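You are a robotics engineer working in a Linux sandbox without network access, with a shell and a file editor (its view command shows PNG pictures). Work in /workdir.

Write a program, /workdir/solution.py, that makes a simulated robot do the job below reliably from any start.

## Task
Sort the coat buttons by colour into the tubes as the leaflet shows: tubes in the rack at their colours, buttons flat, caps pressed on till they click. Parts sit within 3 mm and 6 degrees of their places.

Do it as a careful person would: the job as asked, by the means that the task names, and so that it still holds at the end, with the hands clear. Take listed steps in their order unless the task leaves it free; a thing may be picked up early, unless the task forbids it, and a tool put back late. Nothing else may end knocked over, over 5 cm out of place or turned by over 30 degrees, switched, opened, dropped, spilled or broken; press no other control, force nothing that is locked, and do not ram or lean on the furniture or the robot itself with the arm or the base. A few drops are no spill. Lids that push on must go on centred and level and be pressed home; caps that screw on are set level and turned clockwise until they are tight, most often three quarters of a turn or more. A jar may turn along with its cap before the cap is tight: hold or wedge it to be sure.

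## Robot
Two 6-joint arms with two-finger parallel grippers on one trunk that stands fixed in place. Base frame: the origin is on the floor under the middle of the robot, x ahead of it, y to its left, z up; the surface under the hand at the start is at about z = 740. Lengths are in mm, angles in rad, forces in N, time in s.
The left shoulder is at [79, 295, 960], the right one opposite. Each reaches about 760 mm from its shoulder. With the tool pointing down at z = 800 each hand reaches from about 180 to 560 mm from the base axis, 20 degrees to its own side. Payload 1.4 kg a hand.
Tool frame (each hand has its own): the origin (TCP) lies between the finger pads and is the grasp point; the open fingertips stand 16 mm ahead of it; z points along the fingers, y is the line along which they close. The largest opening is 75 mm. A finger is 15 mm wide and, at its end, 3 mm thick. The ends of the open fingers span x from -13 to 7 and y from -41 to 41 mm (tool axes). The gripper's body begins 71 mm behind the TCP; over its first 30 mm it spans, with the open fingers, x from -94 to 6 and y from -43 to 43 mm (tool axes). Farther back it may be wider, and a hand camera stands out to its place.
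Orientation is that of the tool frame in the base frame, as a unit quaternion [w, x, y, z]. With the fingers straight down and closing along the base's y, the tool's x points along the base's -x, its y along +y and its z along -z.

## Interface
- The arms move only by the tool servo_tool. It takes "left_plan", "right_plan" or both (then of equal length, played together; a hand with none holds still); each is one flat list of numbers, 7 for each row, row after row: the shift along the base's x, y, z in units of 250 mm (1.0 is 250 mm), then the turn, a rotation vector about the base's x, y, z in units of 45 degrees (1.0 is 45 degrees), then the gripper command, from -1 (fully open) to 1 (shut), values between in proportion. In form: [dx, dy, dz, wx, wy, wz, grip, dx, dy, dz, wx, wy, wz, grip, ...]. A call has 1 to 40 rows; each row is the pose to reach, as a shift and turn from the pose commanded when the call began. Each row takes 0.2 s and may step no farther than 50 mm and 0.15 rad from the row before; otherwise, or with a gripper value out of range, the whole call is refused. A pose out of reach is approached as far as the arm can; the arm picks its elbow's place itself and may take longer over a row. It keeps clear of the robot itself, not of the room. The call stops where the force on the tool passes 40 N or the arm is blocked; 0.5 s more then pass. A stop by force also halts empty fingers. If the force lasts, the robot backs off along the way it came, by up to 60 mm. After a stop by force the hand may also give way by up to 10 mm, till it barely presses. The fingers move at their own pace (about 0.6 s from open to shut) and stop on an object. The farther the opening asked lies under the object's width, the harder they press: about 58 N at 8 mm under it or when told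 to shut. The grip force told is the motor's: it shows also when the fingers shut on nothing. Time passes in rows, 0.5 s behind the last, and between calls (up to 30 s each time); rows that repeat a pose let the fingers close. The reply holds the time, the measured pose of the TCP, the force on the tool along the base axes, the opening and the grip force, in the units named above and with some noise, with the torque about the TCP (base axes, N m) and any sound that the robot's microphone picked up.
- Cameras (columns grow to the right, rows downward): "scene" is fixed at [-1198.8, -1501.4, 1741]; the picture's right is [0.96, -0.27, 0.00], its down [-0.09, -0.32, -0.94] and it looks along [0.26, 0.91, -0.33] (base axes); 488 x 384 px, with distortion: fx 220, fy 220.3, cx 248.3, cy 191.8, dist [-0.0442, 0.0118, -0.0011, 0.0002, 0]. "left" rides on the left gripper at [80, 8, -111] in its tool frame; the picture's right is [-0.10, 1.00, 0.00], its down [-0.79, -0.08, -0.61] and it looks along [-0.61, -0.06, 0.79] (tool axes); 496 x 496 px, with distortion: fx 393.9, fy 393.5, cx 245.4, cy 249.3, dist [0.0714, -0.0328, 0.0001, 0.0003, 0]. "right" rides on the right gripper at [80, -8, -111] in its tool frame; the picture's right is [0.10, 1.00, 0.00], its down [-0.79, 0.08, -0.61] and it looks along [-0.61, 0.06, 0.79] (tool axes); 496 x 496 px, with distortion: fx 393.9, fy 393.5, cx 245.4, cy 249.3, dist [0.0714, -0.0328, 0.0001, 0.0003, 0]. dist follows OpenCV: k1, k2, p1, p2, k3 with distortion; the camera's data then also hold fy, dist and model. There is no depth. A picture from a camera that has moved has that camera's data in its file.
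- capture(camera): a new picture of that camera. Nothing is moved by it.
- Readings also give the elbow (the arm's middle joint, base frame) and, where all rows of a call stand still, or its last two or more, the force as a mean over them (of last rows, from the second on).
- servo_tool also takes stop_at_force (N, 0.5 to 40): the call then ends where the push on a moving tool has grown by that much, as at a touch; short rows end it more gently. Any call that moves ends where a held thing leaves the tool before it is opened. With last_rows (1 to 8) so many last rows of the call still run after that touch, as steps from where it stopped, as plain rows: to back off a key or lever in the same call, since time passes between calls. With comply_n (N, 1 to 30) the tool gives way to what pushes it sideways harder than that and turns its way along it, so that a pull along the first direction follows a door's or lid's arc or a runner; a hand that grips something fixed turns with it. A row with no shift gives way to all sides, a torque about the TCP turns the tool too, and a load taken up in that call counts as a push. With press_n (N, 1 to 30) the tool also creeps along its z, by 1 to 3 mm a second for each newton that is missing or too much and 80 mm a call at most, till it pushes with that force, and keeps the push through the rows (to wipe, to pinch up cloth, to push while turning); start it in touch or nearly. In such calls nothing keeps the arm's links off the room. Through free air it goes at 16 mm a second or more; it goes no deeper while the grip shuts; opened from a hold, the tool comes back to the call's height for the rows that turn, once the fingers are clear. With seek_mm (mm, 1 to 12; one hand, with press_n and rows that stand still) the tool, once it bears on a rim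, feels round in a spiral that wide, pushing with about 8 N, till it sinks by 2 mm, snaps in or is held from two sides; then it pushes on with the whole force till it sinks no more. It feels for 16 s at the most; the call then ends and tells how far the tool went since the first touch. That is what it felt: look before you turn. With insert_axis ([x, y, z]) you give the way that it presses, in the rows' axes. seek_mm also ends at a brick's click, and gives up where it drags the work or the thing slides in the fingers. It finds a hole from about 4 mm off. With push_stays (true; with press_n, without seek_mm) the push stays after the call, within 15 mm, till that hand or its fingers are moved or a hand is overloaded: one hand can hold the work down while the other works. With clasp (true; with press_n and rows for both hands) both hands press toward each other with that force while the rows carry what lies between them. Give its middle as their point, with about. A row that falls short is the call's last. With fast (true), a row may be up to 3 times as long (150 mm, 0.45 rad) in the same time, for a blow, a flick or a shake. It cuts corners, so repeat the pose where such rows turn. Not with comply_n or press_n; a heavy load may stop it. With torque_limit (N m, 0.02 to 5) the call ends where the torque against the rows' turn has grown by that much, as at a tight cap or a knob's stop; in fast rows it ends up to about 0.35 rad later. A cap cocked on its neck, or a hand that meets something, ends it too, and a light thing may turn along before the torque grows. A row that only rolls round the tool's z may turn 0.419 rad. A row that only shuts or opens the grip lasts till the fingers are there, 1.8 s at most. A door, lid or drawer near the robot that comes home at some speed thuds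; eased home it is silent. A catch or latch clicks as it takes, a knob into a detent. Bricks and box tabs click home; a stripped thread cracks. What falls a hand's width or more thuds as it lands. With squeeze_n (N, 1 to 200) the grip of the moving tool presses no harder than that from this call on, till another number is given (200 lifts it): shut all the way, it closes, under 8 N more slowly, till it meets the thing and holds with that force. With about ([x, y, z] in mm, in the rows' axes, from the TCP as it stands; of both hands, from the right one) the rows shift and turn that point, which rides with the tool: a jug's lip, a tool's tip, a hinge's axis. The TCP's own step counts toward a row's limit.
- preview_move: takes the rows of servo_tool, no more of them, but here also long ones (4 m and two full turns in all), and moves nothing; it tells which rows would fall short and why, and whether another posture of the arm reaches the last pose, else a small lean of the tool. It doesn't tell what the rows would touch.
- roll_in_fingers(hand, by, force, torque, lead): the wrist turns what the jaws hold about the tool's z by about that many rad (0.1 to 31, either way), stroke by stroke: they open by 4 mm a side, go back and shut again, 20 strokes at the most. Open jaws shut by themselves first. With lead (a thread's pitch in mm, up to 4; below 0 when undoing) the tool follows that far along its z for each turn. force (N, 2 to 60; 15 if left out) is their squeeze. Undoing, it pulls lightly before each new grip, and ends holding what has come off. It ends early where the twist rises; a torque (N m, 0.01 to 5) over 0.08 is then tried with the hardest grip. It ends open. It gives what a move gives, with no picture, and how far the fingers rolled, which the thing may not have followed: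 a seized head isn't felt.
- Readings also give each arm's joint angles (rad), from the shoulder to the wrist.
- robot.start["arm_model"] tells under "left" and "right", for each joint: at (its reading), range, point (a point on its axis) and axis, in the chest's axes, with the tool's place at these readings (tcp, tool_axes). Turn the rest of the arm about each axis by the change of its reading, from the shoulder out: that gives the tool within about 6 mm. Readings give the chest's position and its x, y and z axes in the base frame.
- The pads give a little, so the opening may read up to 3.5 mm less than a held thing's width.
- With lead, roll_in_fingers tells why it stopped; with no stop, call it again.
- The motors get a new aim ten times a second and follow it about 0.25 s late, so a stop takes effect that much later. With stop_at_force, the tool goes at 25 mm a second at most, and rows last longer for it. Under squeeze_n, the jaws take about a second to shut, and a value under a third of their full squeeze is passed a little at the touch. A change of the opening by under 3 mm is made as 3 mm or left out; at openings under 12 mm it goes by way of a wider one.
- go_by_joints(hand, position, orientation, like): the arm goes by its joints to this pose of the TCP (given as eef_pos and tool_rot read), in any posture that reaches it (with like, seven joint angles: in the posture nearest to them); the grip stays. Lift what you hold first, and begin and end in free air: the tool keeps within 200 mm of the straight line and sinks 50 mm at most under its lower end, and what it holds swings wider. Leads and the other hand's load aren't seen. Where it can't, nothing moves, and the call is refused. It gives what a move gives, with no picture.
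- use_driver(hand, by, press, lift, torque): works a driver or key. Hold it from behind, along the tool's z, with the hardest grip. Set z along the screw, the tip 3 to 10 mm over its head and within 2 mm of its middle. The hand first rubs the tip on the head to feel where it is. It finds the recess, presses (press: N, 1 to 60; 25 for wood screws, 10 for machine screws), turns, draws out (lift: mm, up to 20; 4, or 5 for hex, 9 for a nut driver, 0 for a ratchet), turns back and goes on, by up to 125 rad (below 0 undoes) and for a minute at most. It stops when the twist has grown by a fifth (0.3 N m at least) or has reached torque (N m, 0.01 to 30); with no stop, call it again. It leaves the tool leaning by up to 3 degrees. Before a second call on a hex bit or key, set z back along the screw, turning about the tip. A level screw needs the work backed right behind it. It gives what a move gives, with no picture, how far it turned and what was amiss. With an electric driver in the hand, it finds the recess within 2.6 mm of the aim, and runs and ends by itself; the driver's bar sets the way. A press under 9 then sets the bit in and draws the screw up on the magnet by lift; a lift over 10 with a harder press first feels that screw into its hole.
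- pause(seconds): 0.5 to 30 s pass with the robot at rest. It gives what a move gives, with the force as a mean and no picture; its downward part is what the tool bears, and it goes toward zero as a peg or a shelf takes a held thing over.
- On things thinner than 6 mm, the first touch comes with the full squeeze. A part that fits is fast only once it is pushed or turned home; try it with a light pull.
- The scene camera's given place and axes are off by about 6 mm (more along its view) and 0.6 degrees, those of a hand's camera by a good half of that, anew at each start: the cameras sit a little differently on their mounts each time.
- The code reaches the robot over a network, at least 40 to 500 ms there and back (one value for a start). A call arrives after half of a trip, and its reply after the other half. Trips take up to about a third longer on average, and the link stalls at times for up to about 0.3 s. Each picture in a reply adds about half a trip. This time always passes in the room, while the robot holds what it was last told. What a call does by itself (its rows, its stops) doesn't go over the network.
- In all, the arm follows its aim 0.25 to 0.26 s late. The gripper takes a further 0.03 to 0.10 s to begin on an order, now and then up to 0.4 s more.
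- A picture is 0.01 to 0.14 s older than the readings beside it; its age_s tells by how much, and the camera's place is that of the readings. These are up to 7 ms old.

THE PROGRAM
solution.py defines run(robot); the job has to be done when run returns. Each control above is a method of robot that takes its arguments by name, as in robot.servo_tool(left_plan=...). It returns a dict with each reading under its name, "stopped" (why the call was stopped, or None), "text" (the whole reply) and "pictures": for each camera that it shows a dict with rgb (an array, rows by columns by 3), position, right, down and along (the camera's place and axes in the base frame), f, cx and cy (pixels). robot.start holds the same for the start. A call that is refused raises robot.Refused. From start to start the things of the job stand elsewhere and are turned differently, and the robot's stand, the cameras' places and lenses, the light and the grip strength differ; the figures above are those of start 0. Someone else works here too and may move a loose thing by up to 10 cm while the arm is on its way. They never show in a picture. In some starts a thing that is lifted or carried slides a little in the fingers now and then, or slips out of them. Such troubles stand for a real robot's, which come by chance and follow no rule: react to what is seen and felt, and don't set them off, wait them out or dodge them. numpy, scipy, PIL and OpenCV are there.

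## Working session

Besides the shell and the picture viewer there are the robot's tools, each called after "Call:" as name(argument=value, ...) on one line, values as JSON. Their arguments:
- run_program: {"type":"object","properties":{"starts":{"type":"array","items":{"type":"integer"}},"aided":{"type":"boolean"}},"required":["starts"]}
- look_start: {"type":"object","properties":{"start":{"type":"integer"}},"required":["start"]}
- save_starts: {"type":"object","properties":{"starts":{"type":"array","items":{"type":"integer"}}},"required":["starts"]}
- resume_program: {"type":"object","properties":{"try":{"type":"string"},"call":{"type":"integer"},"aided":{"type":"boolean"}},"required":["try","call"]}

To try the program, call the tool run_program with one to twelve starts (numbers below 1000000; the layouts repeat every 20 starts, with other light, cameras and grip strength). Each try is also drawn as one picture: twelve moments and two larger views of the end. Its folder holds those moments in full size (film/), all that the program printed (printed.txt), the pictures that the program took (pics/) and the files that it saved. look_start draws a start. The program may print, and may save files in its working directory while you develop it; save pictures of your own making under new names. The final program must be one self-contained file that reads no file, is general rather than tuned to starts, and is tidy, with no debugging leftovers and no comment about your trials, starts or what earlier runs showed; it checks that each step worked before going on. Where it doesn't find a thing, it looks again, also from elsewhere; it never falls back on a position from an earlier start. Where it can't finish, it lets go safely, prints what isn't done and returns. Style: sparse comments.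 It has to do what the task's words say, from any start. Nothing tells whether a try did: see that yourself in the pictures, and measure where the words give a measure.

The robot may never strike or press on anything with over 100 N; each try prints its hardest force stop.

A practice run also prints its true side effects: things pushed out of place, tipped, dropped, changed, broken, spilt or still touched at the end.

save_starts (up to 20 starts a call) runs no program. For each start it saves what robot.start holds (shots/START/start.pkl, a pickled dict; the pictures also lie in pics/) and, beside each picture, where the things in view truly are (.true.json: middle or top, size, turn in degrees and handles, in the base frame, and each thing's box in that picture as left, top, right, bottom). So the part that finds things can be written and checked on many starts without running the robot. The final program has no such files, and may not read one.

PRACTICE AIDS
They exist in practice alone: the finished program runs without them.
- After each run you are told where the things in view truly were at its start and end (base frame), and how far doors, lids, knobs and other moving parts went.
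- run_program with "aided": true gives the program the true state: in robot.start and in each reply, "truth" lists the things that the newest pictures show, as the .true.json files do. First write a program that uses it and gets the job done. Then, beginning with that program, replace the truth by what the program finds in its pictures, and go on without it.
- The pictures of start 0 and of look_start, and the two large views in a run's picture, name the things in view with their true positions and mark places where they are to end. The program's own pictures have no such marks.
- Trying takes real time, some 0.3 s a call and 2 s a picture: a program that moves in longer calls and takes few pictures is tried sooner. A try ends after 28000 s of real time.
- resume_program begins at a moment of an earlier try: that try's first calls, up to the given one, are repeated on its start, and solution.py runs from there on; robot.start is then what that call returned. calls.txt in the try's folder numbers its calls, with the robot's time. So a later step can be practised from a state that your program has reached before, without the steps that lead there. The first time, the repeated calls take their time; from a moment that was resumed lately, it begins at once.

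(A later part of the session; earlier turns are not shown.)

```bash
cd /workdir && cat src/e_job.py
```

```text
def grip_point(pitch):
    """Where a part's axis should cross the fingers' ends: nearer their low corner when they lean."""
    return np.array([1.5 + 3 * min(1, pitch / 0.35), 0, 16])


def grip_pose(t, heading, pitch):
    """The pose that has the fingers' ends about the point t."""
    R = attitude(heading, pitch)
    return t - R @ grip_point(pitch), R


class Job:
    SURVEY = [(250, 300, 985, 0, 0), (310, 250, 1020, 0, 0.15), (300, 350, 1020, 0, 0.13), (410, 300, 1020, 0, 0.2),
              (235, 220, 985, -0.2, 0), (400, 190, 1020, -0.2, 0.2), (420, 390, 1000, 0, 0.2),
              (300, 110, 1000, -0.6, 0.1), (400, 70, 1000, -0.5, 0.2), (250, 430, 985, 0.4, 0)]
    SWINGS = (0, 0.3, -0.3, 0.6, -0.6, 0.9, -0.9, 1.2, -1.2)

    def __init__(self, robot):
        self.calibration = Calibration()
        self.left, self.right = self.hands = [Hand(robot, name, self.calibration) for name in ("left", "right")]
        self.loose = []
        self.in_rack = {}  # colour: how many buttons its tube holds
        self.capped, self.clicked = set(), set()

    # The rack

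    def hole(self, colour, rack=None):
        t, R = rack or self.calibration.rack()
        return t + R @ HOLES[colour] - UP * HOLE_DEPTH

    def load_hulls(self, hand, view):
        p, R = view.tool
        return [hand.held.kind.hull(p + R @ hand.held.t, R @ hand.held.R)] if hand.held else []

    def see_rack(self, hand, view, widely=False):
        """Find the rack in this view and learn from it; gives its pose as this view has it, or None."""
        t, R, H = self.calibration.predict(hand, view)
        if widely:
            score, guess, yaw = search_rack(view)
            if score < 0.3:
                return None
            fit = fit_rack_widely(view, guess, yaw, view.without(self.load_hulls(hand, view), 5))
        else:
            hidden = [CAP.hull(self.hole(c, (t, R)) + UP * z, R) for c in self.in_rack for z in (12, 25)]
            prior = H @ self.calibration.P @ H.T + spread(1.5, 1.5, 1, 0.006, 0.006, 0.008)
            fit = Fit(view, rack_model, t, R, prior, start=10, free=view.without(hidden + self.load_hulls(hand, view), 3))
        dbg('rack', count=fit.count, share=fit.share, dt=fit.t - t, dr=np.degrees(rotvec(fit.R @ R.T)))  #dbg
        if fit.count < 40 or fit.share < 0.65:
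            return None
        if widely and not (self.calibration.P[-1, -1] < 0.5 and norm(fit.t - t) < 45 and not hand.calibrated):
            self.calibration.forget_rack(fit.t, np.arctan2(fit.R[1, 0], fit.R[0, 0]))
        self.calibration.update(hand, view, fit)
        p, Q = view.p, view.R
        hand.place_view(view)
        return view.p + view.R @ Q.T @ (fit.t - p), view.R @ Q.T @ fit.R

    def view_from(self, hand, target, distance, pitch, swing=0.0):
        for more in np.arange(0, 0.7, 0.06):
            p, R = hand.viewpoint(target, distance, pitch + more, swing)
            if hand.posture(p, R) is not None:
                self.travel(hand, p, R)
                return hand.look()
        return None

    def find_rack(self, hand):
        for x, y in ((335, 85), (270, 130), (400, 110), (300, 0)):
            self.travel(hand, np.array([x, hand.side * y, 1025.0]), attitude(-hand.side * 0.66, 0.19))
            view = hand.look()
            if not hand.calibrated:
                hand.white = table_white(view)
                view.image /= np.float32(hand.white / view.white)
                hand.find_fingertips(view)
            score, t, _ = search_rack(view)
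            view = score > 0.2 and self.view_from(hand, t, 300, 0)
            if view and self.see_rack(hand, view, widely=True):
                return
        raise Trouble("the rack is not to be seen")

    def calibrate(self, hand):
        self.find_rack(hand)
        for distance, pitch, swing in ((250, 0.5, 0), (240, 0.15, 0.7), (240, 0.15, -0.7), (190, 0.3, 0)):
            view = self.view_from(hand, self.calibration.rack()[0], distance, pitch, swing)
            if view:
                hand.find_fingertips(view)
                if not self.see_rack(hand, view):
                    self.find_rack(hand)
        hand.calibrated = True

    # Moving about

    def lowest(self, hand, p, R):
        """Height of the lowest point of the hand and its load in this pose."""
        tips = (p + R @ TIP)[2]
        return min(tips, (p + R @ hand.held.t)[2]) if hand.held else tips

    def raised(self, hand, p, R):
        """The pose lifted to the carrying height, and drawn in where the arm is too short for that."""
        p = p + UP * max(0, CARRY_Z - self.lowest(hand, p, R))
        for _ in range(10):
            if hand.solve(p, R, hand.guess(p)) is not None:
                break
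            p = p - rot(UP * hand.bearing(p)) @ [4, 0, 0]
        return p, R

    def go(self, hand, *waypoints):
        stopped = hand.move(*waypoints, rest=1)
        self.check_load(hand)
        if stopped:
            raise Trouble(f"the {hand.name} arm was stopped: {stopped}")

    def check_load(self, hand):
        if hand.held and hand.width < 2 * hand.held.kind.radius - 8:
            part, hand.held = hand.held, None
            raise Trouble(f"the {part} slipped out of the fingers")

    def lift(self, hand):
        p, R = hand.forward(hand.q_goal)[:2]
        if self.lowest(hand, p, R) < CARRY_Z - 8:
            self.go(hand, self.raised(hand, p, R))
        if not hand.aim_known:
            hand.renew_aim()

    def make_way_for(self, hand):
        other = self.hands[1 - hand.index]
        if not other.parked:
            self.park(other)

    def travel(self, hand, p, R):
        """Go to a pose, crossing the table high enough to clear all that stands on it."""
        self.make_way_for(hand)
        hand.parked = False
        self.lift(hand)
        self.go(hand, self.raised(hand, p, R))
        if self.lowest(hand, p, R) < CARRY_Z - 1:
            self.step(hand, p, R, stride=20.0)

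    def park(self, hand):
        self.lift(hand)
        self.go(hand, (np.array([250.0, hand.side * 330, 980]), attitude(0, 0)))
        hand.parked = True

    def step(self, hand, p, R, stride=8.0):
        stopped = hand.step(p, R, stride)
        self.check_load(hand)
        if stopped:
            raise Trouble(f"the {hand.name} arm was stopped: {stopped}")

    def come_down(self, hand, p, R, within, height, tries=14):
        """Near a pose from above, staying the higher the farther off it the hand is; tells whether it got there."""
        for _ in range(tries):
            miss = hand.pose()[0] - p
            if norm(miss[:2]) < within and abs(miss[2]) < height:
                return True
            above = max(0.45 * (miss[2] - 4), min(norm(miss[:2]) - 2 * within, 8), 0)
            self.step(hand, p + UP * above, R)
        return False

    def touch_down(self, hand, p, R, newtons=4.0, stray=None):
        """Sink along the upright line through p until the hand bears on something; gives the height over p."""
        heights = [hand.pose()[0][2]]
        for k in range(24):
            stalled = len(heights) > 2 and heights[-3] - heights[-1] < 0.9
            if stalled and hand.bearing_down() > newtons:
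                break
            if stray and norm((hand.pose()[0] - p)[:2]) > stray:
                break
            pace = 4.0 if stalled or heights[-1] - p[2] > 6 else 2.0
            self.step(hand, np.r_[p[:2], heights[-1] - pace], R)
            heights.append(hand.pose()[0][2])
        dbg('print', text=f'    touch {(hand.pose()[0] - p) @ rot(UP * heading_of(R))} {np.array(heights) - p[2]} N {hand.bearing_down():.1f} F {hand.force[2]}')  #dbg
        return heights[-1] - p[2]

    # Loose parts

    def survey(self, hand, kinds, enough):
        """Look over one side of the table; a part counts once it is seen at one place from two viewpoints."""
        self.loose = [part for part in self.loose if part.kind not in kinds]
        sightings = []
        for x, y, z, heading, pitch in self.SURVEY:
            self.travel(hand, np.array([x, hand.side * y, z], float), attitude(hand.side * heading, pitch))
            view = hand.look()
            middle = view.p + rot(UP * hand.side * heading) @ [240, 0, 0]
            found = [part for kind in kinds for part in find_parts(view, kind, middle, 230)]
            for part in found:
                twins = [old for old in sightings
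                         if old.kind is part.kind and old.may_be(part.colour) and norm(old.t - part.t) < 7]
                known = any(norm((old.t - part.t)[:2]) < 20 for old in self.loose)
                if twins and not known and not self.is_in_rack(part.t):
                    part.colour = "yellow" if any(old.colour == "yellow" for old in twins) else part.colour
                    self.loose.append(part)
            sightings += found
            if enough():
                break
        dbg('print', text='loose ' + ', '.join(f'{p} {p.t[:2].round()}' for p in self.loose if p.kind in kinds))  #dbg

    def is_in_rack(self, t):
        origin, R = self.calibration.rack()
        return (np.abs((t - origin) @ R)[:2] < np.array(RACK_HALF) + 5).all()

    def among_loose(self, kind, colour=None):
        parts = [part for part in self.loose if part.kind is kind and (colour is None or part.may_be(colour))]
        return sorted(parts, key=lambda part: part.colour != colour)

    def to_do(self, kind):
        if kind is BUTTON:
            return sum(BUTTON_COUNT.values()) - sum(self.in_rack.values())
        return len(COLOURS) - len(self.in_rack if kind is TUBE else self.capped)

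    def locate(self, kind, colour):
        kinds = (BUTTON,) if kind is BUTTON else (TUBE, CAP)
        for hand in self.hands[::1 if kind is BUTTON else -1]:
            if not self.among_loose(kind, colour):
                self.survey(hand, kinds, lambda: all(len(self.among_loose(k)) >= self.to_do(k) for k in kinds))
        if not self.among_loose(kind, colour):
            raise Trouble(f"no loose {colour} {kind.name} is to be seen")
        return self.among_loose(kind, colour)[0]

    # Taking a part

    def approaches(self, hand, t, pitch, elbow=None, below=15.0):
        """Headings in which the fingers can come down to the point t, each with its postures high and low."""
        elbow = elbow or 1.0 - 0.7 * pitch
        for swing in self.SWINGS:
            heading = hand.bearing(t) + swing
            p, R = grip_pose(t, heading, pitch)
            low = hand.posture(p - UP * below, R, elbow + 0.3 * abs(swing))
            high = None if low is None else hand.posture(p + UP * (CARRY_Z + 10 - t[2]), R, 0.3)
            if high is not None:
                yield heading, high, low

    def heading_to(self, hand, t, pitch, fits=lambda heading: True, elbow=None):
        self.make_way_for(hand)
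        return next((heading for heading, high, low in self.approaches(hand, t, pitch, elbow)
                     if fits(heading) and hand.can_follow([high, low])), None)

    def nearest_first(self, t):
        return sorted(self.hands, key=lambda hand: norm(t - hand.chain.shoulder))

    def plan(self, part, goal):
        """The hand, the heading and the least pitch with which a part can be taken and set down level."""
        def room_for_fingers(heading):
            across = attitude(heading, 0)[:, 1] * (part.kind.radius + 9)
            return all(norm((part.t + side * across - other.t)[:2]) > other.kind.radius + 9
                       for side in (1, -1) for other in self.loose if other is not part)

        start, end = (t + UP * part.kind.grip_height for t in (part.t, goal))
        for pitch in np.arange(0, 0.9, 0.04):
            for hand in self.nearest_first(part.t):
                if all(any(self.approaches(hand, t, pitch)) for t in (start, end)):
                    heading = self.heading_to(hand, start, pitch, room_for_fingers)
                    if heading is not None and self.heading_to(hand, end, pitch) is not None:
                        return hand, heading, pitch
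        raise Trouble(f"the {part} is out of reach")

    def see_again(self, hand, part, base, height_error, reach=22):
        found = find_parts(hand.look(), part.kind, part.t, reach, base, height_error)
        if not found:
            self.loose.remove(part)
            raise Trouble(f"the {part} is not where it was")
        dbg('print', text=f'  see {part} {found[0].t - part.t} z {found[0].t[2]:.1f}')  #dbg
        part.t = found[0].t
        return found[0].colour

    def pick(self, kind, colour, goal):
        part = self.locate(kind, colour)
        hand, heading, pitch = self.plan(part, goal)
        dbg('print', text=f'pick {part} {hand.name} pitch {np.degrees(pitch):.0f} swing {heading - hand.bearing(part.t):.1f}')  #dbg

        def pose(height):
            return grip_pose(part.t + UP * height, heading, pitch)

        hand.set_jaws(2 * kind.radius + 16)
        self.travel(hand, *pose(dict(button=45, tube=62, cap=58)[kind.name]))
        part.colour, part.sure = self.see_again(hand, part, TRAY_Z - 2, 4.0), True
        if part.colour != colour:
            raise Trouble(f"what seemed a {colour} {kind.name} is a {part}")
        self.come_down(hand, *pose(kind.height + 9), within=3, height=5)
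        self.see_again(hand, part, part.t[2], 3.0)
        if kind is TUBE:
            self.come_down(hand, *pose(kind.grip_height), within=1.3, height=2.0)
        else:
            self.come_down(hand, *pose(4), within=2.0, height=2.5)
            self.touch_down(hand, *pose(0))
            floor = self.lowest(hand, *hand.pose())
            self.see_again(hand, part, floor, 0.3)
            part.t[2] = floor
            hand.relax()
            hand.settle(*pose(kind.grip_height), within=1.5, height=0.6 if kind is BUTTON else 1.2, tries=15)
        hand.jaws(0, rows=6, squeeze_n=kind.squeeze)
        p, R = hand.source = hand.pose()
        dbg('print', text=f'  grip miss {(p - pose(kind.grip_height)[0]) @ rot(UP * heading)} width {hand.width} F {hand.reply[hand.name + "_gripper_force"]}')  #dbg
        self.loose.remove(part)
        if not -4.5 < hand.width - 2 * kind.radius < 1.5:
            hand.jaws(2 * kind.radius + 16)
            raise Trouble(f"the {part} was missed")
        hand.held = Part(kind, part.colour, (part.t - p) @ R * [1, 0, 1], R.T)
        return hand

    # Setting a part down

    def see_held(self, hand, view):
        """Where the load's foot is in the tool frame. If the load has slid or turned, note that."""
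        held, (p, R) = hand.held, view.tool
        axes, pads = np.kron(np.eye(2), R), np.array([3.0, 0, 13])

        def fit(slide, turn, sigmas, start):
            turned = rot([0, turn, 0])
            t = p + R @ (pads + turned @ (held.t - pads)) - UP * slide
            return Fit(view, held.kind.edges, t, R @ turned @ held.R, axes @ spread(*sigmas) @ axes.T, start)

        best = fit(0, 0, (1.2, 0.5, 0.6, 0.01, 0.012, 0.01), 3.5)
        dbg('print', text=f'  held {(best.t - p) @ R - held.t} tilt {np.degrees(best.x[3:] @ R)} share {best.share:.2f} seen {best.seen:.2f} w {hand.width}')  #dbg
        if best.share < 0.7:
            moved = max((fit(slide, turn, (3, 0.7, 3, 0.03, 0.15, 0.01), 7)
                         for slide in (0, 4) for turn in (0, -0.2, 0.2)), key=lambda f: f.count)
            dbg('print', text=f'  wide {(moved.t - p) @ R - held.t} tilt {np.degrees(rotvec(R.T @ moved.R @ held.R.T))} share {moved.share:.2f} n {best.count} {moved.count}')  #dbg
            if moved.share > 0.65 and moved.count > 1.3 * best.count:
                best, held.t, held.R = moved, (moved.t - p) @ R, R.T @ moved.R
        return (best.t - p) @ R

    def see_tube(self, hand, view, colour, rack):
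        return Fit(view, TUBE.edges, self.hole(colour, rack), rack[1], spread(0.7, 0.7, 0.4, 0.015, 0.015, 0.001),
                   start=2.5, free=view.without(self.load_hulls(hand, view), 2))

    def level_pitch(self, hand):
        up = hand.held.R[:, 2]
        return np.arctan2(-up[0], -up[2])

    def aim(self, hand, colour):
        """Look at the load and its place; gives the pose that has its foot at the mouth of the hole or tube."""
        view = hand.look()
        rack = self.see_rack(hand, view)
        if rack is None:
            return None
        foot = self.see_held(hand, view)
        mouth = self.hole(colour, rack) + UP * HOLE_DEPTH
        if hand.held.kind is not TUBE:
            fit = self.see_tube(hand, view, colour, rack)
            dbg('print', text=f'  tube {fit.x[:3] @ rot(UP * heading_of(view.tool[1]))} tilt {np.degrees(fit.x[3:5])} share {fit.share:.2f} seen {fit.seen:.2f}')  #dbg
            mouth = fit.t + fit.R[:, 2] * TUBE.height
        R = attitude(heading_of(hand.forward(hand.q_goal)[1]), self.level_pitch(hand))
        dbg('aim', rel=view.tool[0] + view.tool[1] @ foot - mouth, heading=heading_of(R), pitch=pitch_of(R), kind=hand.held.kind.name, colour=colour, hole=self.hole(colour), truth=REC.truth)  #dbg
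        dbg('print', text=f'  aim off {(view.tool[0] + view.tool[1] @ foot - mouth) @ rot(UP * heading_of(R))}')  #dbg
        return mouth - R @ foot, R

    def bring(self, hand, colour):
        """Carry the load over its place; gives what `aim` gives."""
        for _ in range(3):
            top, pitch = self.hole(colour) + UP * TUBE.height, self.level_pitch(hand)
            self.lift(hand)
            heading = self.heading_to(hand, top - UP * 14 * (hand.held.kind is TUBE), pitch, elbow=0.35)
            if heading is None:
                raise Trouble(f"the {hand.held} can't be set down level as it is held")
            R = attitude(heading, pitch)
            self.travel(hand, top + UP * 25 - R @ hand.held.t, R)
            pose = self.aim(hand, colour)
            if pose is None:
                self.find_rack(hand)
            elif abs(self.level_pitch(hand) - pitch) < 0.08:
                return pose
        raise Trouble(f"the place for the {hand.held} is not to be seen")

    def fit_in(self, hand, colour, depth):
        """Lower the load into or over its place until it rests at least this deep."""
        p, R = self.bring(hand, colour)
        for attempt in range(5):
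            self.come_down(hand, p + UP * 6, R, within=1.5, height=2.5)
            p, R = self.aim(hand, colour) or self.bring(hand, colour)
            self.come_down(hand, p + UP * 2.5, R, within=0.7, height=1.3)
            if self.touch_down(hand, p, R, stray=3.5) < -depth:
                return p, R
            dbg('print', text='  NOT IN')  #dbg
            self.aim(hand, colour)  #dbg
            hand.relax()
        raise Trouble(f"the {hand.held} does not go into its place")

    def let_go(self, hand):
        part, hand.held = hand.held, None
        hand.jaws(2 * part.kind.radius + 14, rows=3)
        hand.relax()

    def put_back(self, hand):
        p, R = hand.source
        self.travel(hand, p + UP * 45, R)
        self.come_down(hand, p + UP * 8, R, within=2.0, height=3.0)
        self.touch_down(hand, p, R)
        self.let_go(hand)
        self.lift(hand)

    def put_tube(self, colour):
        hand = self.pick(TUBE, colour, self.hole(colour))
        p, R = self.fit_in(hand, colour, HOLE_DEPTH - 4.5)
        self.let_go(hand)
        self.in_rack[colour] = 0
        self.go(hand, (p + UP * 35, R))
        view = hand.look()
        rack = self.see_rack(hand, view)
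        if rack:
            fit = self.see_tube(hand, view, colour, rack)
            dbg('print', text=f'  check {fit.x[:3]} tilt {np.degrees(fit.x[3:5])} share {fit.share:.2f}')  #dbg
        dbg('truth', near=self.hole(colour))  #dbg

    def put_button(self, colour):
        hand = self.pick(BUTTON, colour, self.hole(colour) + UP * TUBE.height)
        p, R = self.fit_in(hand, colour, 0.8)
        self.aim(hand, colour)  #dbg
        self.let_go(hand)
        self.in_rack[colour] += 1
        self.go(hand, (p + UP * 35, R))
        hand.look()
        dbg('truth', near=self.hole(colour))  #dbg

    def put_cap(self, colour):
        hand = self.pick(CAP, colour, self.hole(colour) + UP * (TUBE.height - CAP_DEPTH))
        hand.heard = ""
        p, R = self.fit_in(hand, colour, CAP_DEPTH - 3)
        self.let_go(hand)
        self.capped.add(colour)
        self.go(hand, (p + UP * 35, R))
        if "snap" in hand.heard:
            self.clicked.add(colour)

    # Pressing a cap home

    def press_approach(self, top):
        for pitch in np.arange(0.16, 0.9, 0.04):
            for hand in self.nearest_first(top):
                for heading, high, low in self.approaches(hand, top, pitch, elbow=0.55, below=0):
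                    self.make_way_for(hand)
                    push = rot(UP * heading) @ [min(0.3, 1.5 * (pitch - 0.16)), 0, -1]
                    if hand.can_follow([high, low, low + hand.yielding(low, 30 * push)]):
                        return hand, attitude(heading, pitch), push
        raise Trouble("a cap is out of reach")

    def see_cap(self, hand, colour):
        view = hand.look()
        rack = self.see_rack(hand, view)
        if rack is None:
            self.find_rack(hand)
            raise Trouble("the rack is not where it was")
        return Fit(view, CAP.edges, self.hole(colour, rack) + UP * (TUBE.height - CAP_DEPTH), np.eye(3),
                   spread(1.5, 1.5, 1.5, 0.06, 0.06, 0.001), start=5)

    def press_cap(self, colour):
        hand, R, push = self.press_approach(self.hole(colour) + UP * (TUBE.height - CAP_DEPTH + CAP.height))
        dbg('print', text=f'press {colour} {hand.name} pitch {np.degrees(pitch_of(R)):.0f}')  #dbg
        hand.set_jaws(60)
        self.travel(hand, self.hole(colour) + UP * (TUBE.height + 32) - R @ TIP, R)
        fit = self.see_cap(hand, colour)
        dbg('print', text=f'  cap {fit.x[:3] @ rot(UP * heading_of(R))} tilt {np.degrees(fit.x[3:5])} share {fit.share:.2f}')  #dbg
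        if fit.share < 0.5 or norm(fit.x[:3]) > 4 or norm(fit.x[3:5]) > 0.1:
            raise Trouble(f"the {colour} cap does not sit level on its tube")
        p = fit.t + UP * CAP.height - R @ TIP
        hand.jaws(0, rows=5, squeeze_n=20)
        self.come_down(hand, p + UP * 4, R, within=1.5, height=2.0)
        if abs(self.touch_down(hand, p, R, stray=4.0)) > 5 or norm((hand.pose()[0] - p)[:2]) > 4:
            hand.relax()
            raise Trouble(f"the {colour} cap was not felt at its place")
        q, start, hand.heard = hand.q, hand.pose()[0], ""
        for newtons in range(8, 32, 2):
            stopped = hand.drive([q + hand.yielding(q, newtons * push)], stride=10.0)
            ahead, aside, sunk = (hand.pose()[0] - start) @ rot(UP * heading_of(R))
            dbg('print', text=f'    {newtons} {ahead:.1f} {aside:.1f} {sunk:.1f} F {hand.force @ rot(UP * heading_of(R))}')  #dbg
            if stopped or "snap" in hand.heard or not -9 < ahead < 3.5 or abs(aside) > 3.5:
                break
        hand.q_goal = q
        hand.drive([q], stride=15.0)
        hand.set_jaws(60)
        self.lift(hand)
        dbg('truth', near=self.hole(colour))  #dbg
        if "snap" not in hand.heard:
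            raise Trouble(f"the {colour} cap did not click")
        self.clicked.add(colour)

    def run(self):
        for hand in self.hands:
            self.park(hand)
        for hand in self.hands:
            self.calibrate(hand)
        steps = ([(self.put_tube, c) for c in COLOURS] + [(self.put_button, c) for c in COLOURS for _ in range(BUTTON_COUNT[c])]
                 + [(step, c) for c in COLOURS for step in (self.put_cap, self.press_cap)])
        for step, colour in steps:
            for attempt in range(4):
                try:
                    if colour not in self.clicked:
                        step(colour)
                    break
                except Trouble as trouble:
                    print("TROUBLE", trouble)
                    for hand in self.hands:
                        if hand.held:
                            self.put_back(hand)
            else:
                break
        for hand in self.hands:
            self.park(hand)


def run(robot):
    Job(robot).run()
```

```bash
cd /workdir && cat dev/hook.py dev/mk.sh dev/sum.py dev/show.py dev/lib.py dev/aimerr.py; ls dev; ls; ls tries 2>/dev/null | tail -30
```

```text
import pickle as _pickle, os as _os
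class _Rec:
    def __init__(s,robot):
        s._r=robot; s.start=robot.start; s.Refused=robot.Refused; s.log=[('start',{},robot.start)]; s.notes=[]; s.truth=robot.start.get('truth'); s.t=0; s.lines=[]; s.pics=0
    def __getattr__(s,name):
        f=getattr(s._r,name)
        def g(**kw):
            o=f(**kw); s.log.append((name,kw,o)); s.truth=o.get('truth',s.truth); s.t=o.get('t',s.t)
            if o.get('stopped'): s.lines.append(f'[{len(s.log)-1}] STOP {o["stopped"]}')
            for l in o['text'].split('\n'):
                if l.startswith('heard'): s.lines.append(f'[{len(s.log)-1}] HEARD {l}')
            return o
        return g
    def note(s,**kw): kw['call']=len(s.log)-1; s.notes.append(kw)
    def save(s):
        _pickle.dump((s.log,s.notes),open('log.pkl','wb')); open('dbg.txt','w').write('\n'.join(s.lines)+'\n')
def dbg(what,**kw):
    out=lambda t:REC.lines.append(f'[{len(REC.log)-1}] {t}')
    if what=='print': out(kw['text'])
    elif what=='view':
        h,v=kw['hand'],kw['view']
        REC.note(tag='view',p=v.p,R=v.R,tool=v.tool,hand=h.name,w=h.width,white=h.white,free=np.packbits(v.free),rack=h.calibration.rack(),q=v.q,play=v.play,
                 held=h.held and (h.held.kind.name,h.held.colour,h.held.t.copy(),h.held.R.copy()))
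    elif what=='truth':
        out('  TRUTH '+'; '.join(f"{t['name'].split()[-1]} {' '.join(str(int(c)) for c in t['centre'])} t{t['tilt']}" for t in (REC.truth or []) if norm(np.array(t['centre'])[:2]-kw['near'][:2])<32 and 'rack' not in t['name']))
    else:
        REC.note(tag=what,**kw)
        if what=='rack' and (kw['share']<.85 or norm(kw['dt'])>2.5): out(f"  rack n {kw['count']} share {kw['share']:.2f} dt {kw['dt']} dr {kw['dr']}")
_run=run; _print=print
def print(*a):
    REC.lines.append(f'[{len(REC.log)-1}] PRINT '+' '.join(map(str,a)))
def run(robot):
    global REC
    REC=_Rec(robot); np.set_printoptions(suppress=True,precision=1,linewidth=200,floatmode='fixed')
    try: _run(REC)
    finally: REC.save()
#!/bin/bash
cd /workdir; cat src/a_geom.py src/b_view.py src/c_*.py src/d_hand.py src/e_job.py "$@" dev/hook.py > solution.py; python3 -m py_compile solution.py; date
import sys,glob,pickle,re,numpy as np
# outcome of runs from the last truth seen of each kind
for d in sorted(glob.glob(f'/workdir/runs/{sys.argv[1]}_start*'),key=lambda d:int(d.split('start')[-1])):
    try: L=open(d+'/dbg.txt').read().split('\n')
    except: print(d,'no dbg'); continue
    snaps=sum('HEARD' in l and 'snap' in l for l in L)
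    bad=[l for l in L if re.search('TRUTH.* t([3-9]|[0-9][0-9]+)(;|$)',l)]
    print(d.split('/')[-1],'picks',sum(' pick ' in l for l in L),'snaps',snaps,'notin',sum('NOT IN' in l for l in L),'wide',sum(' wide ' in l for l in L),'tilted',len(bad))
    out=[re.sub(r'PRINT TROUBLE |HEARD ','',l)[:110] for l in L if re.search('PRINT|STOP|HEARD',l) and 'snap' not in l]
    for l in out[:int(sys.argv[2]) if len(sys.argv)>2 else 8]: print('   ',l)
exec(open('dev/lib.py').read())
# show.py size cols run:call[:crop] ...
size,cols=int(sys.argv[1]),int(sys.argv[2]); ims=[]; C={}
for a in sys.argv[3:]:
    r,c,*k=a.split(':'); V=C.setdefault(r,None) or views(r); C[r]=V
    v=[v for v in V if v.call<=int(c)][-1]; im=np.uint8(v.rgb).copy()
    cs,_=cv2.findContours(v.free,cv2.RETR_LIST,cv2.CHAIN_APPROX_NONE); cv2.drawContours(im,cs,-1,(0,255,0),1)
    if k:
        u=v.project(v.tool[0]+v.tool[1]@[3,0,16]).astype(int); h=int(k[0]); im=np.pad(im,((h,h),(h,h),(0,0)))[u[1]:u[1]+2*h,u[0]:u[0]+2*h]
    im=cv2.resize(im,(size,size),interpolation=cv2.INTER_AREA if size<im.shape[0] else cv2.INTER_CUBIC); cv2.putText(im,f'{r[-7:]}:{v.call}',(3,14),0,.5,(255,0,0),1); ims.append(im)
sheet(ims,cols)
import pickle,glob,sys,os
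os.chdir('/workdir')
exec(''.join(open(f).read() for f in ['src/a_geom.py','src/b_view.py']+sorted(glob.glob('src/c_*.py'))+['src/d_hand.py','src/e_job.py']))
dbg=lambda *a,**k:None
np.set_printoptions(suppress=True,precision=2,linewidth=200)
def views(run):
    log,notes=pickle.load(open(f'runs/{run}/log.pkl','rb')); out=[]
    for n in notes:
        if 'free' not in n: continue
        o=log[n['call']][2]; v=View(o['pictures'][n['hand']],n['white']); v.p,v.R,v.tool,v.free=n['p'],n['R'],n['tool'],n['free']
        v.free=v.free if v.free.ndim==2 else np.unpackbits(v.free)[:496*496].reshape(496,496); v.call=n['call']; v.n=n; v.truth=o.get('truth'); v.tag=n['tag']; v.run=run; out.append(v)
    return out
def crop(v,pt,half,scale,marks=(),gain=1.0):
    c=v.project(pt) if len(pt)==3 else np.array(pt,float)
    M=np.array([[scale,0,(half-c[0])*scale],[0,scale,(half-c[1])*scale]],float); n=int(2*half*scale)
    im=np.uint8(np.clip(cv2.warpAffine(v.rgb*gain,M,(n,n),flags=cv2.INTER_CUBIC),0,255))
    for uv,col in marks:
        for q in np.atleast_2d(uv)@M[:,:2].T+M[:,2]: cv2.circle(im,(int(round(q[0])),int(round(q[1]))),1,col,-1)
    return im[::-1,::-1].copy() if False else im
def sheet(ims,cols,out='dev/m0.png'):
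    h=max(i.shape[0] for i in ims); w=max(i.shape[1] for i in ims)
    ims=[np.pad(i,((0,h-i.shape[0]),(0,w-i.shape[1]),(0,0))) for i in ims]+[np.zeros((h,w,3),np.uint8)]*(-len(ims)%cols)
    cv2.imwrite(out,np.vstack([np.hstack(ims[i:i+cols]) for i in range(0,len(ims),cols)])[...,::-1])
def plots(groups,W=1500,H=230,out='dev/m0.png'):
    ims=[]
    for g in groups:
        im=np.full((H,W,3),255,np.uint8); lo,hi=min(np.min(a) for a in g),max(np.max(a) for a in g)
        for a,c in zip(g,[(255,0,0),(0,0,255),(0,150,0),(0,0,0)]):
            P=np.c_[np.linspace(40,W-5,len(a)),H-8-(np.array(a)-lo)/(hi-lo+1e-9)*(H-16)].astype(np.int32); cv2.polylines(im,[P],False,c,1,cv2.LINE_AA)
            for q in P: cv2.circle(im,tuple(map(int,q)),2,c,-1)
        cv2.putText(im,'%.0f'%hi,(0,14),0,.45,(0,0,0)); cv2.putText(im,'%.0f'%lo,(0,H-4),0,.45,(0,0,0)); ims.append(im)
    sheet(ims,1,out)
exec(open('dev/lib.py').read())
rows=[]
for d in sys.argv[1:]:
  for run in sorted(glob.glob(f'runs/{d}*')):
    log,notes=pickle.load(open(run+'/log.pkl','rb'))
    for n in notes:
        if n['tag']!='aim' or not n['truth']: continue
        T=n['truth']; rack=[t for t in T if 'rack' in t['name']]
        if not rack: continue
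        R=rot(UP*np.radians(rack[0]['yaw'])); c=np.array(rack[0]['centre'],float)
        holes=[c+R@(HOLES[n['colour']]*[s,s,1]) for s in (1,-1)]
        hole=min(holes,key=lambda h:norm(h[:2]-n['hole'][:2])); hole[2]=764
        k=n['kind']; near=lambda kind:[t for t in T if t['name'].split()[-1]==kind and norm(np.array(t['centre'])[:2]-hole[:2])<25]
        me=near(k)
        if not me: continue
        me=max(me,key=lambda t:t['centre'][2]); foot=np.array(me['centre'],float)-UP*dict(tube=19,button=3,cap=7.5)[k]
        if k!='tube':
            tb=near('tube')
            if not tb: continue
            hole=np.array(tb[0]['centre'],float)+UP*19
        H=rot(UP*n['heading'])
        rows.append((run[-7:],k,n['call'],np.degrees(n['pitch']),n['rel']@H,(foot-hole)@H,me['tilt']))
for k in ('tube','button','cap'):
  for run in sorted({r[0] for r in rows}):
    for lo,hi in ((-9,12),(12,24),(24,31),(31,50)):
        S=[r for r in rows if r[0]==run and r[1]==k and lo<=r[3]<hi and r[4][2]<12]
        if S:
            E=np.array([r[4]-r[5] for r in S]); print(k,run,lo,hi,len(S),'est-true',E.mean(0),'sd',E.std(0),'tilt',np.mean([r[6] for r in S]).round(1))
aimerr.py
base.py
bundle.py
cam.py
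cands.pkl
e1.py
e2.py
e3.py
e4.py
e5.py
e6.py
e7.py
fits.pkl
fr.py
fr2.py
held.pkl
hook.py
jl.pkl
jl.py
jl2.py
kin.py
lay.py
lay2.py
lib.py
m0.png
m1.png
m2.png
mk.sh
mont.py
p0.png
plan.py
plot.py
reach.py
show.py
src_018
sum.py
t1.py
t10.py
t11.py
t12.py
t13.py
t14.py
t15.py
t16.py
t17.py
t18.py
t19.py
t2.py
t20.py
t21.py
t22.py
t23.py
t24.py
t25.py
t26.py
t27.py
t28.py
t29.py
t3.py
t30.py
t4.py
t5.py
t6.py
t7.py
t8.py
t9.py
tab.py
tr.py
trk.py
tubes.pkl
__pycache__
dev
pics
runs
shots
solution.py
src
start0
```

```bash
cd /workdir && ls runs | tr '\n' ' '; cat dev/plan.py; cat dev/lay2.py; python3 dev/lay2.py 2>&1 | head -40
```

```text
002_start1 003_start0 004_start14 005_start14 005_start4 005_start7 006_start4 007_start4 008_start14 008_start4 009_start14 009_start4 010_start1 010_start14 010_start7 010_start9 011_start1 011_start14 011_start9 012_start7 012_start8 013_start8 014_start0 014_start7 014_start8 015_start7 016_start7 017_start7 018_start0 018_start10 018_start14 018_start2 019_start10 020_start10 020_start17 exec(open('dev/lay2.py').read().split("if __name__")[0])
class Rb: pass
rb=Rb(); rb.start=pickle.load(open('shots/0/start.pkl','rb')); job=Job(rb)
Job.SWINGS=(0,.3,-.3,.6,-.6,.9,-.9,1.2,-1.2,1.5,-1.5,1.8,-1.8)
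def least(h,t):
    for p in np.arange(0,.9,.04):
        a=next(job.approaches(h,t,p),None)
        if a: return round(np.degrees(p)),round(a[0]-h.bearing(t),1)
    return 99,0
for s in range(20):
    L=layout(s); t,Y=L['rack']; H={c:t+Y@HOLES[c] for c in COLOURS}
    pl={c:[least(h,H[c]+UP*20)[0] for h in job.hands] for c in COLOURS}
    f=lambda a:f'{a[0]}'+(f'/{a[1]}' if a[1] else '')
    print(s,'place L',[pl[c][0] for c in COLOURS],'R',[pl[c][1] for c in COLOURS],'tubes',' '.join(f(least(job.right,L['tubes'][c]+UP*24)) for c in COLOURS),'caps',' '.join(f(least(job.right,L['caps'][c]+UP*5)) for c in COLOURS),'buttons',' '.join(f(a) for a in sorted(least(job.left,b+UP*3) for b in L['buttons'])[-3:]))
exec(open('dev/lib.py').read())
import json
TX=dict(yellow=-108,cream=-36,blue=36,pink=108); CX=dict(pink=-108,blue=-36,cream=36,yellow=108)
def layout(s):
    T={}
    for f in glob.glob(f'shots/{s}/**/*.true.json',recursive=True):
        j=json.load(open(f)); j=j if isinstance(j,list) else j.get('things',j)
        for t in j: T[t['name']+str(t.get('centre'))]=t
    T=list(T.values()); rk=[t for t in T if t['name']=='tube rack'][0]
    tb=[(TX[t['name'].split('-')[0]],np.array(t['centre'][:2])) for t in T if t['name'].endswith('-banded tube')]; tb.sort(key=lambda a:a[0])
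    d=tb[-1][1]-tb[0][1] if len(tb)>1 else np.array([np.cos(.16),np.sin(.16)]); ang=np.arctan2(d[1],d[0]); F=rot(UP*ang); o=np.r_[tb[0][1],744]-F@[tb[0][0],36,0]
    Y=rot(UP*np.radians(rk['yaw'])); Y=Y if Y[:,0]@F[:,1]<0 else Y@rot(UP*np.pi)
    return dict(o=o,F=F,ang=ang,rack=(np.r_[rk['centre'][:2],764],Y),tubes={c:o+F@[x,36,0] for c,x in TX.items()},caps={c:o+F@[x,-35,0] for c,x in CX.items()},
        buttons=[np.r_[t['centre'][:2],744] for t in T if t['name']=='coat button'])
if __name__=='__main__':
  for s in range(20):
    L=layout(s); B=(np.array(L['buttons'])-L['o'])@L['F']
    print(s,'tray',L['o'][:2].round(),'ang %.0f'%np.degrees(L['ang']),'rack',((L['rack'][0]-L['o'])@L['F'])[:2].round(),'%.0f'%np.degrees(wrap(np.arctan2(*L['rack'][1][1::-1,0])-L['ang']+np.pi/2)),'buttons',len(B),B.min(0)[:2].round(),B.max(0)[:2].round())
0 tray [ 481. -286.] ang -2 rack [ 30. 310.] 6 buttons 10 [-137.  527.] [ 34. 643.]
1 tray [ 416. -195.] ang -18 rack [-126.  275.] -5 buttons 10 [-303.  473.] [-106.  619.]
2 tray [ 533. -172.] ang 17 rack [ 56. 273.] 49 buttons 8 [ 16. 456.] [206. 607.]
3 tray [ 424. -395.] ang -10 rack [-151.  283.] 81 buttons 11 [-225.  453.] [-42. 592.]
4 tray [ 515. -331.] ang -6 rack [-113.  287.] -24 buttons 11 [-303.  495.] [-114.  643.]
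5 tray [ 348. -286.] ang -17 rack [ -1. 303.] 26 buttons 9 [-196.  482.] [-43. 636.]
6 tray [ 519. -392.] ang -16 rack [-212.  243.] 79 buttons 11 [-352.  454.] [-169.  576.]
7 tray [ 359. -200.] ang -1 rack [ -5. 263.] -40 buttons 11 [-85. 476.] [ 97. 596.]
8 tray [ 436. -214.] ang 8 rack [-58. 233.] 72 buttons 9 [-68. 434.] [ 88. 561.]
9 tray [ 398. -291.] ang 15 rack [ 76. 237.] 63 buttons 11 [ 48. 388.] [248. 539.]
10 tray [ 556. -223.] ang 9 rack [ 26. 269.] 8 buttons 9 [-73. 482.] [ 99. 609.]
11 tray [ 401. -317.] ang -10 rack [-22. 223.] -59 buttons 5 [-86. 385.] [ 48. 497.]
12 tray [ 422. -302.] ang 2 rack [ 56. 294.] 75 buttons 7 [-52. 446.] [103. 575.]
13 tray [ 402. -345.] ang -25 rack [-93. 302.] 74 buttons 11 [-350.  451.] [-163.  598.]
14 tray [ 327. -260.] ang 6 rack [102. 276.] 6 buttons 9 [ -7. 498.] [149. 625.]
15 tray [ 408. -157.] ang 6 rack [ 20. 211.] -89 buttons 10 [-16. 457.] [155. 579.]
16 tray [ 384. -174.] ang 4 rack [ 41. 265.] -3 buttons 11 [-72. 495.] [114. 621.]
17 tray [ 535. -214.] ang -3 rack [-41. 271.] 20 buttons 10 [-216.  477.] [-35. 602.]
18 tray [ 451. -377.] ang -22 rack [-78. 283.] -27 buttons 8 [-298.  458.] [-102.  566.]
19 tray [ 402. -367.] ang -16 rack [-27. 296.] 11 buttons 11 [-270.  458.] [-77. 616.]
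```

View /workdir/start0/pics/000_right.png

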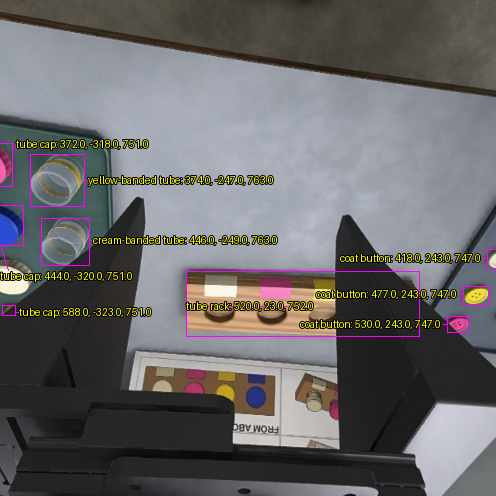

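```bash
cd /workdir && time python3 dev/plan.py 2>&1 | head -40; cat runs/018_start10/dbg.txt | grep -v "^\[[0-9]*\]     [0-9]" | head -90 | cut -c1-170
```

```text
0 place L [9, 16, 23, 30] R [34, 28, 21, 16] tubes 2 0 16 0 caps 0 16 0 2 buttons 0 0 5
1 place L [0, 0, 0, 0] R [32, 21, 7, 0] tubes 0 0 7 0 caps 0 0 0 0 buttons 0 0 0
2 place L [0, 2, 14, 28] R [25, 30, 34, 41] tubes 16 0 30 2 caps 2 30 0 16 buttons 7 9 16
3 place L [0, 0, 9, 21] R [0, 0, 0, 0] tubes 0 0 7 0 caps 0 7 0 0 buttons 0 0 2
4 place L [9, 11, 14, 16] R [21, 9, 0, 0] tubes 9 0 23 0 caps 0 23 0 9 buttons 0 0 0/0.9
5 place L [0, 2, 11, 23] R [18, 11, 5, 0] tubes 0 0/0.6 0 0 caps 0 0 0/1.2 0 buttons 0 0 0
6 place L [0, 7, 18, 30] R [0, 0, 0, 0] tubes 11 0 25 0 caps 0 25 0 11 buttons 0 2 2
7 place L [0, 0, 0, 0] R [23, 11, 0, 0] tubes 0 0/0.6 0 0 caps 0 0 0/0.9 0 buttons 0 0 0
8 place L [0, 0, 0, 9] R [0, 0, 0, 7] tubes 0 0 9 0 caps 0 9 0 0 buttons 0 0 0
9 place L [0, 2, 14, 25] R [0, 0, 5, 11] tubes 0 0/0.3 0 0 caps 0 0 0 0 buttons 0 0 5
10 place L [7, 16, 23, 34] R [37, 32, 28, 25] tubes 18 0 32 5 caps 5 32 0 18 buttons 2 7 14
11 place L [25, 21, 16, 11] R [11, 0, 0, 0] tubes 0 0 2 0 caps 0 0 0/0.3 0 buttons 2 5 11
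12 place L [0, 7, 18, 30] R [0, 9, 16, 25] tubes 0 0 5 0 caps 0 5 0 0 buttons 0 0 5
13 place L [0, 7, 18, 32] R [2, 5, 7, 11] tubes 0 0 2 0 caps 0 0 0/0.3 0 buttons 0 0 0
14 place L [0, 0, 5, 14] R [16, 9, 2, 0] tubes 0 0/1.2 0 0 caps 0 0 0/1.5 0 buttons 0 0 0/0.9
15 place L [11, 2, 0, 0] R [25, 14, 5, 0] tubes 0 0 9 0 caps 0 5 0 0 buttons 0 0 2
16 place L [0, 0, 0, 5] R [32, 21, 11, 2] tubes 0 0 2 0 caps 0 0 0/0.3 0 buttons 0 0 0/0.6
17 place L [2, 9, 18, 28] R [34, 30, 23, 21] tubes 16 0 30 2 caps 0 28 0 11 buttons 0 0 5
18 place L [30, 28, 25, 25] R [25, 11, 0, 0] tubes 0 0 11 0 caps 0 9 0 0 buttons 2 5 11
19 place L [9, 16, 25, 34] R [16, 7, 0, 0] tubes 0 0 2 0 caps 0 2 0/-0.3 0 buttons 0 0 0
[6]   rack n 259 share 1.00 dt [546.7  38.4   2.7] dr [ -1.3  -2.1 -70.2]
[12]   rack n 241 share 0.95 dt [ 0.3 -1.4  3.1] dr [-0.2 -0.1 -0.2]
[15]   rack n 211 share 0.88 dt [-2.6 -1.9  1.8] dr [-0.1 -0.1  0.0]
[21]   rack n 312 share 0.99 dt [10.1 14.6  7.1] dr [ 3.2 -0.5 -0.6]
[27]   rack n 312 share 1.00 dt [1.9 1.3 1.5] dr [ 0.3 -0.2  0.1]
[43] loose yellow tube [ 440.0 -206.0], cream tube [ 511.0 -195.0], blue tube [ 583.0 -184.0], blue cap [ 524.0 -266.0], pink cap [ 453.0 -277.0], cream cap [ 595.0 -254.
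[45] pick blue tube right pitch 37 swing 0.0
[48]   see blue tube [-2.3 -0.3 -2.5] z 742.2
[51]   see blue tube [-0.6  0.1 -0.3] z 741.9
[54]   grip miss [-0.5 -0.1 -0.4] width 35.3 F 14.5
[59]   held [ 1.1 -0.0 -0.1] tilt [ 0.1 -0.1 -0.1] share 0.66 seen 0.86 w 35.3
[59]   wide [ 1.6 -0.1 -0.8] tilt [ 0.3  0.3 -0.0] share 0.68 n 97 100
[59]   aim off [-5.1 -3.0 33.5]
[62]   held [ 1.1 -0.1 -0.1] tilt [ 0.1 -0.1 -0.1] share 0.59 seen 0.86 w 35.3
[62]   wide [ 1.7 -0.1  0.1] tilt [ 0.3  1.7 -0.0] share 0.67 n 87 101
[62]   aim off [ 0.9 -0.5  4.3]
[75]     touch [ 3.5 -0.5 -2.4] [ 3.3  1.6  2.8 -1.0 -1.4 -1.1 -1.6 -2.1 -2.0 -2.3 -2.4 -2.4] N 3.6 F 5.8
[75]   NOT IN
[76]   held [0.9 0.1 0.0] tilt [ 0.1 -0.0 -0.1] share 0.60 seen 0.86 w 35.3
[76]   wide [ 2.3  0.1 -0.7] tilt [0.2 2.4 0.0] share 0.70 n 89 104
[76]   aim off [6.8 0.0 0.3]
[79]   held [0.9 0.1 0.0] tilt [ 0.1  0.1 -0.0] share 0.57 seen 0.86 w 35.3
[79]   wide [ 1.5  0.0 -0.8] tilt [ 0.1  0.6 -0.0] share 0.62 n 84 92
[79]   aim off [1.2 0.0 5.8]
[90]     touch [ 4.0 -0.2 -1.1] [ 2.9  0.2 -0.6 -0.9 -0.6 -1.4 -1.1] N 2.6 F 3.6
[90]   NOT IN
[91]   held [ 0.8  0.0 -0.3] tilt [ 0.0 -0.4 -0.0] share 0.62 seen 0.86 w 35.3
[91]   wide [ 1.6 -0.1 -1.4] tilt [0.2 0.1 0.0] share 0.70 n 92 103
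[91]   aim off [ 6.4 -0.2  0.4]
[94]   held [ 0.8  0.0 -0.2] tilt [ 0.0 -0.4 -0.0] share 0.57 seen 0.86 w 35.3
[94]   wide [ 1.8  0.1 -0.7] tilt [0.2 1.6 0.0] share 0.71 n 84 105
[94]   aim off [ 1.1 -0.3  8.3]
[109]     touch [ 1.8  0.3 -1.4] [ 2.6  0.3  0.2 -0.1 -0.7 -1.2 -1.2 -1.2 -1.5 -1.4] N 4.5 F 4.4
[109]   NOT IN
[110]   held [ 0.7  0.0 -0.3] tilt [ 0.0 -0.4 -0.0] share 0.68 seen 0.86 w 35.2
[110]   wide [ 1.1  0.0 -0.8] tilt [ 0.1 -0.2 -0.0] share 0.67 n 100 99
[110]   aim off [ 4.4 -0.1  0.4]
[113]   held [ 0.7  0.1 -0.3] tilt [ 0.0 -0.4 -0.0] share 0.67 seen 0.86 w 35.2
[113]   wide [ 1.0  0.0 -0.8] tilt [ 0.0 -0.3 -0.0] share 0.66 n 99 97
[113]   aim off [ 0.0 -0.1  3.3]
[119]     touch [ 4.7  0.3 -0.5] [ 3.3  0.7 -0.5 -0.3 -0.6 -0.9 -0.5] N 2.1 F 3.1
[119]   NOT IN
[120]   held [0.7 0.1 0.2] tilt [ 0.1  0.2 -0.1] share 0.67 seen 0.86 w 35.2
[120]   wide [ 0.5 -0.1 -0.6] tilt [ 0.2 -1.2 -0.0] share 0.68 n 99 100
[120]   aim off [ 6.6  0.1 -0.2]
[126]   held [0.7 0.0 0.2] tilt [ 0.1  0.2 -0.1] share 0.70 seen 0.86 w 35.2
[126]   wide [-3.5  0.2  4.4] tilt [-0.0 -2.8  0.0] share 0.65 n 103 100
[126]   aim off [0.7 0.2 4.2]
[139]     touch [ 2.9  0.1 -3.5] [ 3.3 -2.1 -2.7 -2.8 -1.4 -2.7 -3.2 -3.1 -3.9 -3.5] N 4.2 F 6.4
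[139]   NOT IN
[140]   held [0.7 0.0 0.1] tilt [ 0.1  0.1 -0.1] share 0.64 seen 0.86 w 35.2
[140]   wide [-1.6  0.1  2.0] tilt [-0.1 -3.1  0.0] share 0.69 n 95 104
[140]   aim off [ 4.3  0.1 -0.5]
[141] PRINT TROUBLE the blue tube does not go into its place
[157]     touch [ 2.7  0.3 -0.8] [ 7.8  5.0  3.0  0.7  0.4  0.7 -0.2 -0.6 -0.3 -0.8] N 4.3 F 6.5
[172] loose pink cap [ 453.0 -274.0], blue cap [ 524.0 -262.0], cream cap [ 594.0 -250.0], yellow tube [ 436.0 -206.0], cream tube [ 507.0 -194.0], blue tube [ 582.0 -183
[174] pick blue tube right pitch 37 swing 0.0
[177]   see blue tube [ 1.7  0.1 -2.0] z 742.8
[180]   see blue tube [-0.8  0.4  0.1] z 742.9
[183]   grip miss [-2.1  0.7 -1.4] width 35.3 F 15.4
[188]   rack n 108 share 1.00 dt [1.9 1.7 1.4] dr [ 0.2 -0.0 -0.3]
[188]   held [ 0.7 -0.1 -0.2] tilt [ 0.1 -0.2 -0.0] share 0.64 seen 0.87 w 35.3
[188]   wide [ 1.2 -0.2 -0.9] tilt [ 0.4 -0.1 -0.0] share 0.63 n 96 95
[188]   aim off [-10.1  -0.9  31.8]
[193]   held [ 0.7 -0.1 -0.2] tilt [ 0.0 -0.2 -0.0] share 0.67 seen 0.87 w 35.3
[193]   wide [-2.5 -0.1  3.8] tilt [ 0.2 -3.2 -0.0] share 0.65 n 101 101
[193]   aim off [2.3 0.7 3.6]
[218]     touch [ 1.6  0.4 -3.4] [ 1.7 -1.0 -1.1 -1.1 -1.7 -2.0 -1.8 -3.1 -2.3 -3.2 -3.4 -3.4] N 4.6 F 4.8
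[218]   NOT IN
[219]   held [ 0.6 -0.1 -0.4] tilt [-0.1 -0.3  0.1] share 0.68 seen 0.88 w 35.3
[219]   wide [ 1.6 -0.1 -0.6] tilt [-0.0  1.9 -0.0] share 0.72 n 102 110
[219]   aim off [ 4.8 -0.3  0.2]
[229]   held [ 0.5 -0.0 -0.4] tilt [-0.0 -0.4  0.0] share 0.68 seen 0.87 w 35.3
[229]   wide [-2.3  0.1  3.0] tilt [-0.0 -3.1  0.0] share 0.70 n 102 107
[229]   aim off [ 3.7 -0.3  4.7]
[244]     touch [ 1.4  0.4 -2.5] [ 3.7  6.1  3.7 -0.8 -1.4 -1.3 -2.1 -1.8 -2.6 -2.8 -2.5] N 4.2 F 5.3
[244]   NOT IN
[245]   held [ 0.3 -0.0 -0.4] tilt [-0.0 -0.6  0.0] share 0.67 seen 0.87 w 35.3
[245]   wide [-1.8  0.1  2.1] tilt [-0.3 -2.9  0.1] share 0.67 n 100 102
[245]   aim off [ 4.3 -0.1  0.2]
[252]   held [ 0.4 -0.0  0.2] tilt [ 0.1  0.3 -0.1] share 0.68 seen 0.88 w 35.3
[252]   wide [-1.9  0.1  2.3] tilt [-0.1 -3.0  0.0] share 0.69 n 103 105
[252]   aim off [ 1.4 -0.2  4.3]
[271]     touch [ 4.0 -0.1 -2.9] [ 1.8 -0.4 -1.3 -1.4 -1.7 -2.5 -2.6 -3.0 -2.9] N 3.6 F 4.3
[271]   NOT IN
[272]   held [ 0.2  0.0 -0.4] tilt [ 0.0 -0.6 -0.0] share 0.72 seen 0.87 w 35.3
[272]   aim off [ 4.2 -0.2  0.1]
[278]   held [ 0.3 -0.1 -0.2] tilt [ 0.0  0.0 -0.0] share 0.61 seen 0.88 w 35.3
[278]   wide [-1.8  0.0  2.0] tilt [-0.1 -2.8  0.0] share 0.69 n 92 106
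[278]   aim off [-1.1 -0.2  6.0]
real	1m38.435s
user	1m38.548s
sys	0m0.056s
```

```bash
cd /workdir && python3 dev/sum.py 018 12; grep -n "def \|for \|step\|settle" dev/e4.py | head -60; ls runs/018_start10
```

```text
018_start0 picks 5 snaps 0 notin 3 wide 5 tilted 0
    [164] the yellow tube can't be set down level as it is held
    [181] what seemed a yellow tube is a cream tube
    [199] STOP stopped in row 5 (right hand): the held thing left the tool; the commanded pose is now the measured
    [199] the yellow tube slipped out of the fingers
    [205] what seemed a yellow tube is a cream tube
018_start2 picks 2 snaps 0 notin 4 wide 0 tilted 0
    [264] no loose pink tube is to be seen
    [306] no loose pink tube is to be seen
    [348] no loose pink tube is to be seen
    [390] no loose pink tube is to be seen
018_start10 picks 29 snaps 3 notin 27 wide 66 tilted 2
    [141] the blue tube does not go into its place
    [387] the yellow tube can't be set down level as it is held
    [408] what seemed a yellow tube is a cream tube
    [718] the pink tube does not go into its place
    [761] the pink tube is not where it was
    [925] the cream tube can't be set down level as it is held
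    [953] the cream tube is not where it was
    [1611] the cream button is not where it was
    [1632] the cream button is not where it was
    [1662] the cream button is not where it was
    [2110] the cream cap does not sit level on its tube
    [2115] the cream cap does not sit level on its tube
018_start14 picks 4 snaps 0 notin 0 wide 0 tilted 0
    [98] what seemed a yellow tube is a cream tube
    [124] what seemed a yellow tube is a cream tube
    [166] no loose yellow tube is to be seen
    [192] what seemed a yellow tube is a cream tube
2:def run(robot):
4:    for hand in job.hands: job.park(hand)
6:    def prev(h,poses):
8:        plan=[float(v) for p,R in poses for v in (*(p-p0)/250,*rotvec(R@R0.T)/(np.pi/4),-1)]
11:    for z in (745,765):
12:      for b in (-70,-50,-30,-10,10,30):
13:        for pitch in (0,10,20,30,40):
14:            for sw in (0,.5,-.5,1.,-1.):
17:                o=prev(h,[(np.r_[(h.chain.shoulder+d*r)[:2],z],R) for r in rs])
18:                res.append((z,b,pitch,sw,rs,{k:v for k,v in o.items() if k not in('truth','pictures')}))
27:    for k in range(3):
29:    for d in ([10,0,0],[-20,0,0],[10,0,0],[0,0,10],[0,0,-20],[0,0,10]):
calls.txt
dbg.txt
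film
film.png
log.pkl
pics
printed.txt
solution.py
```

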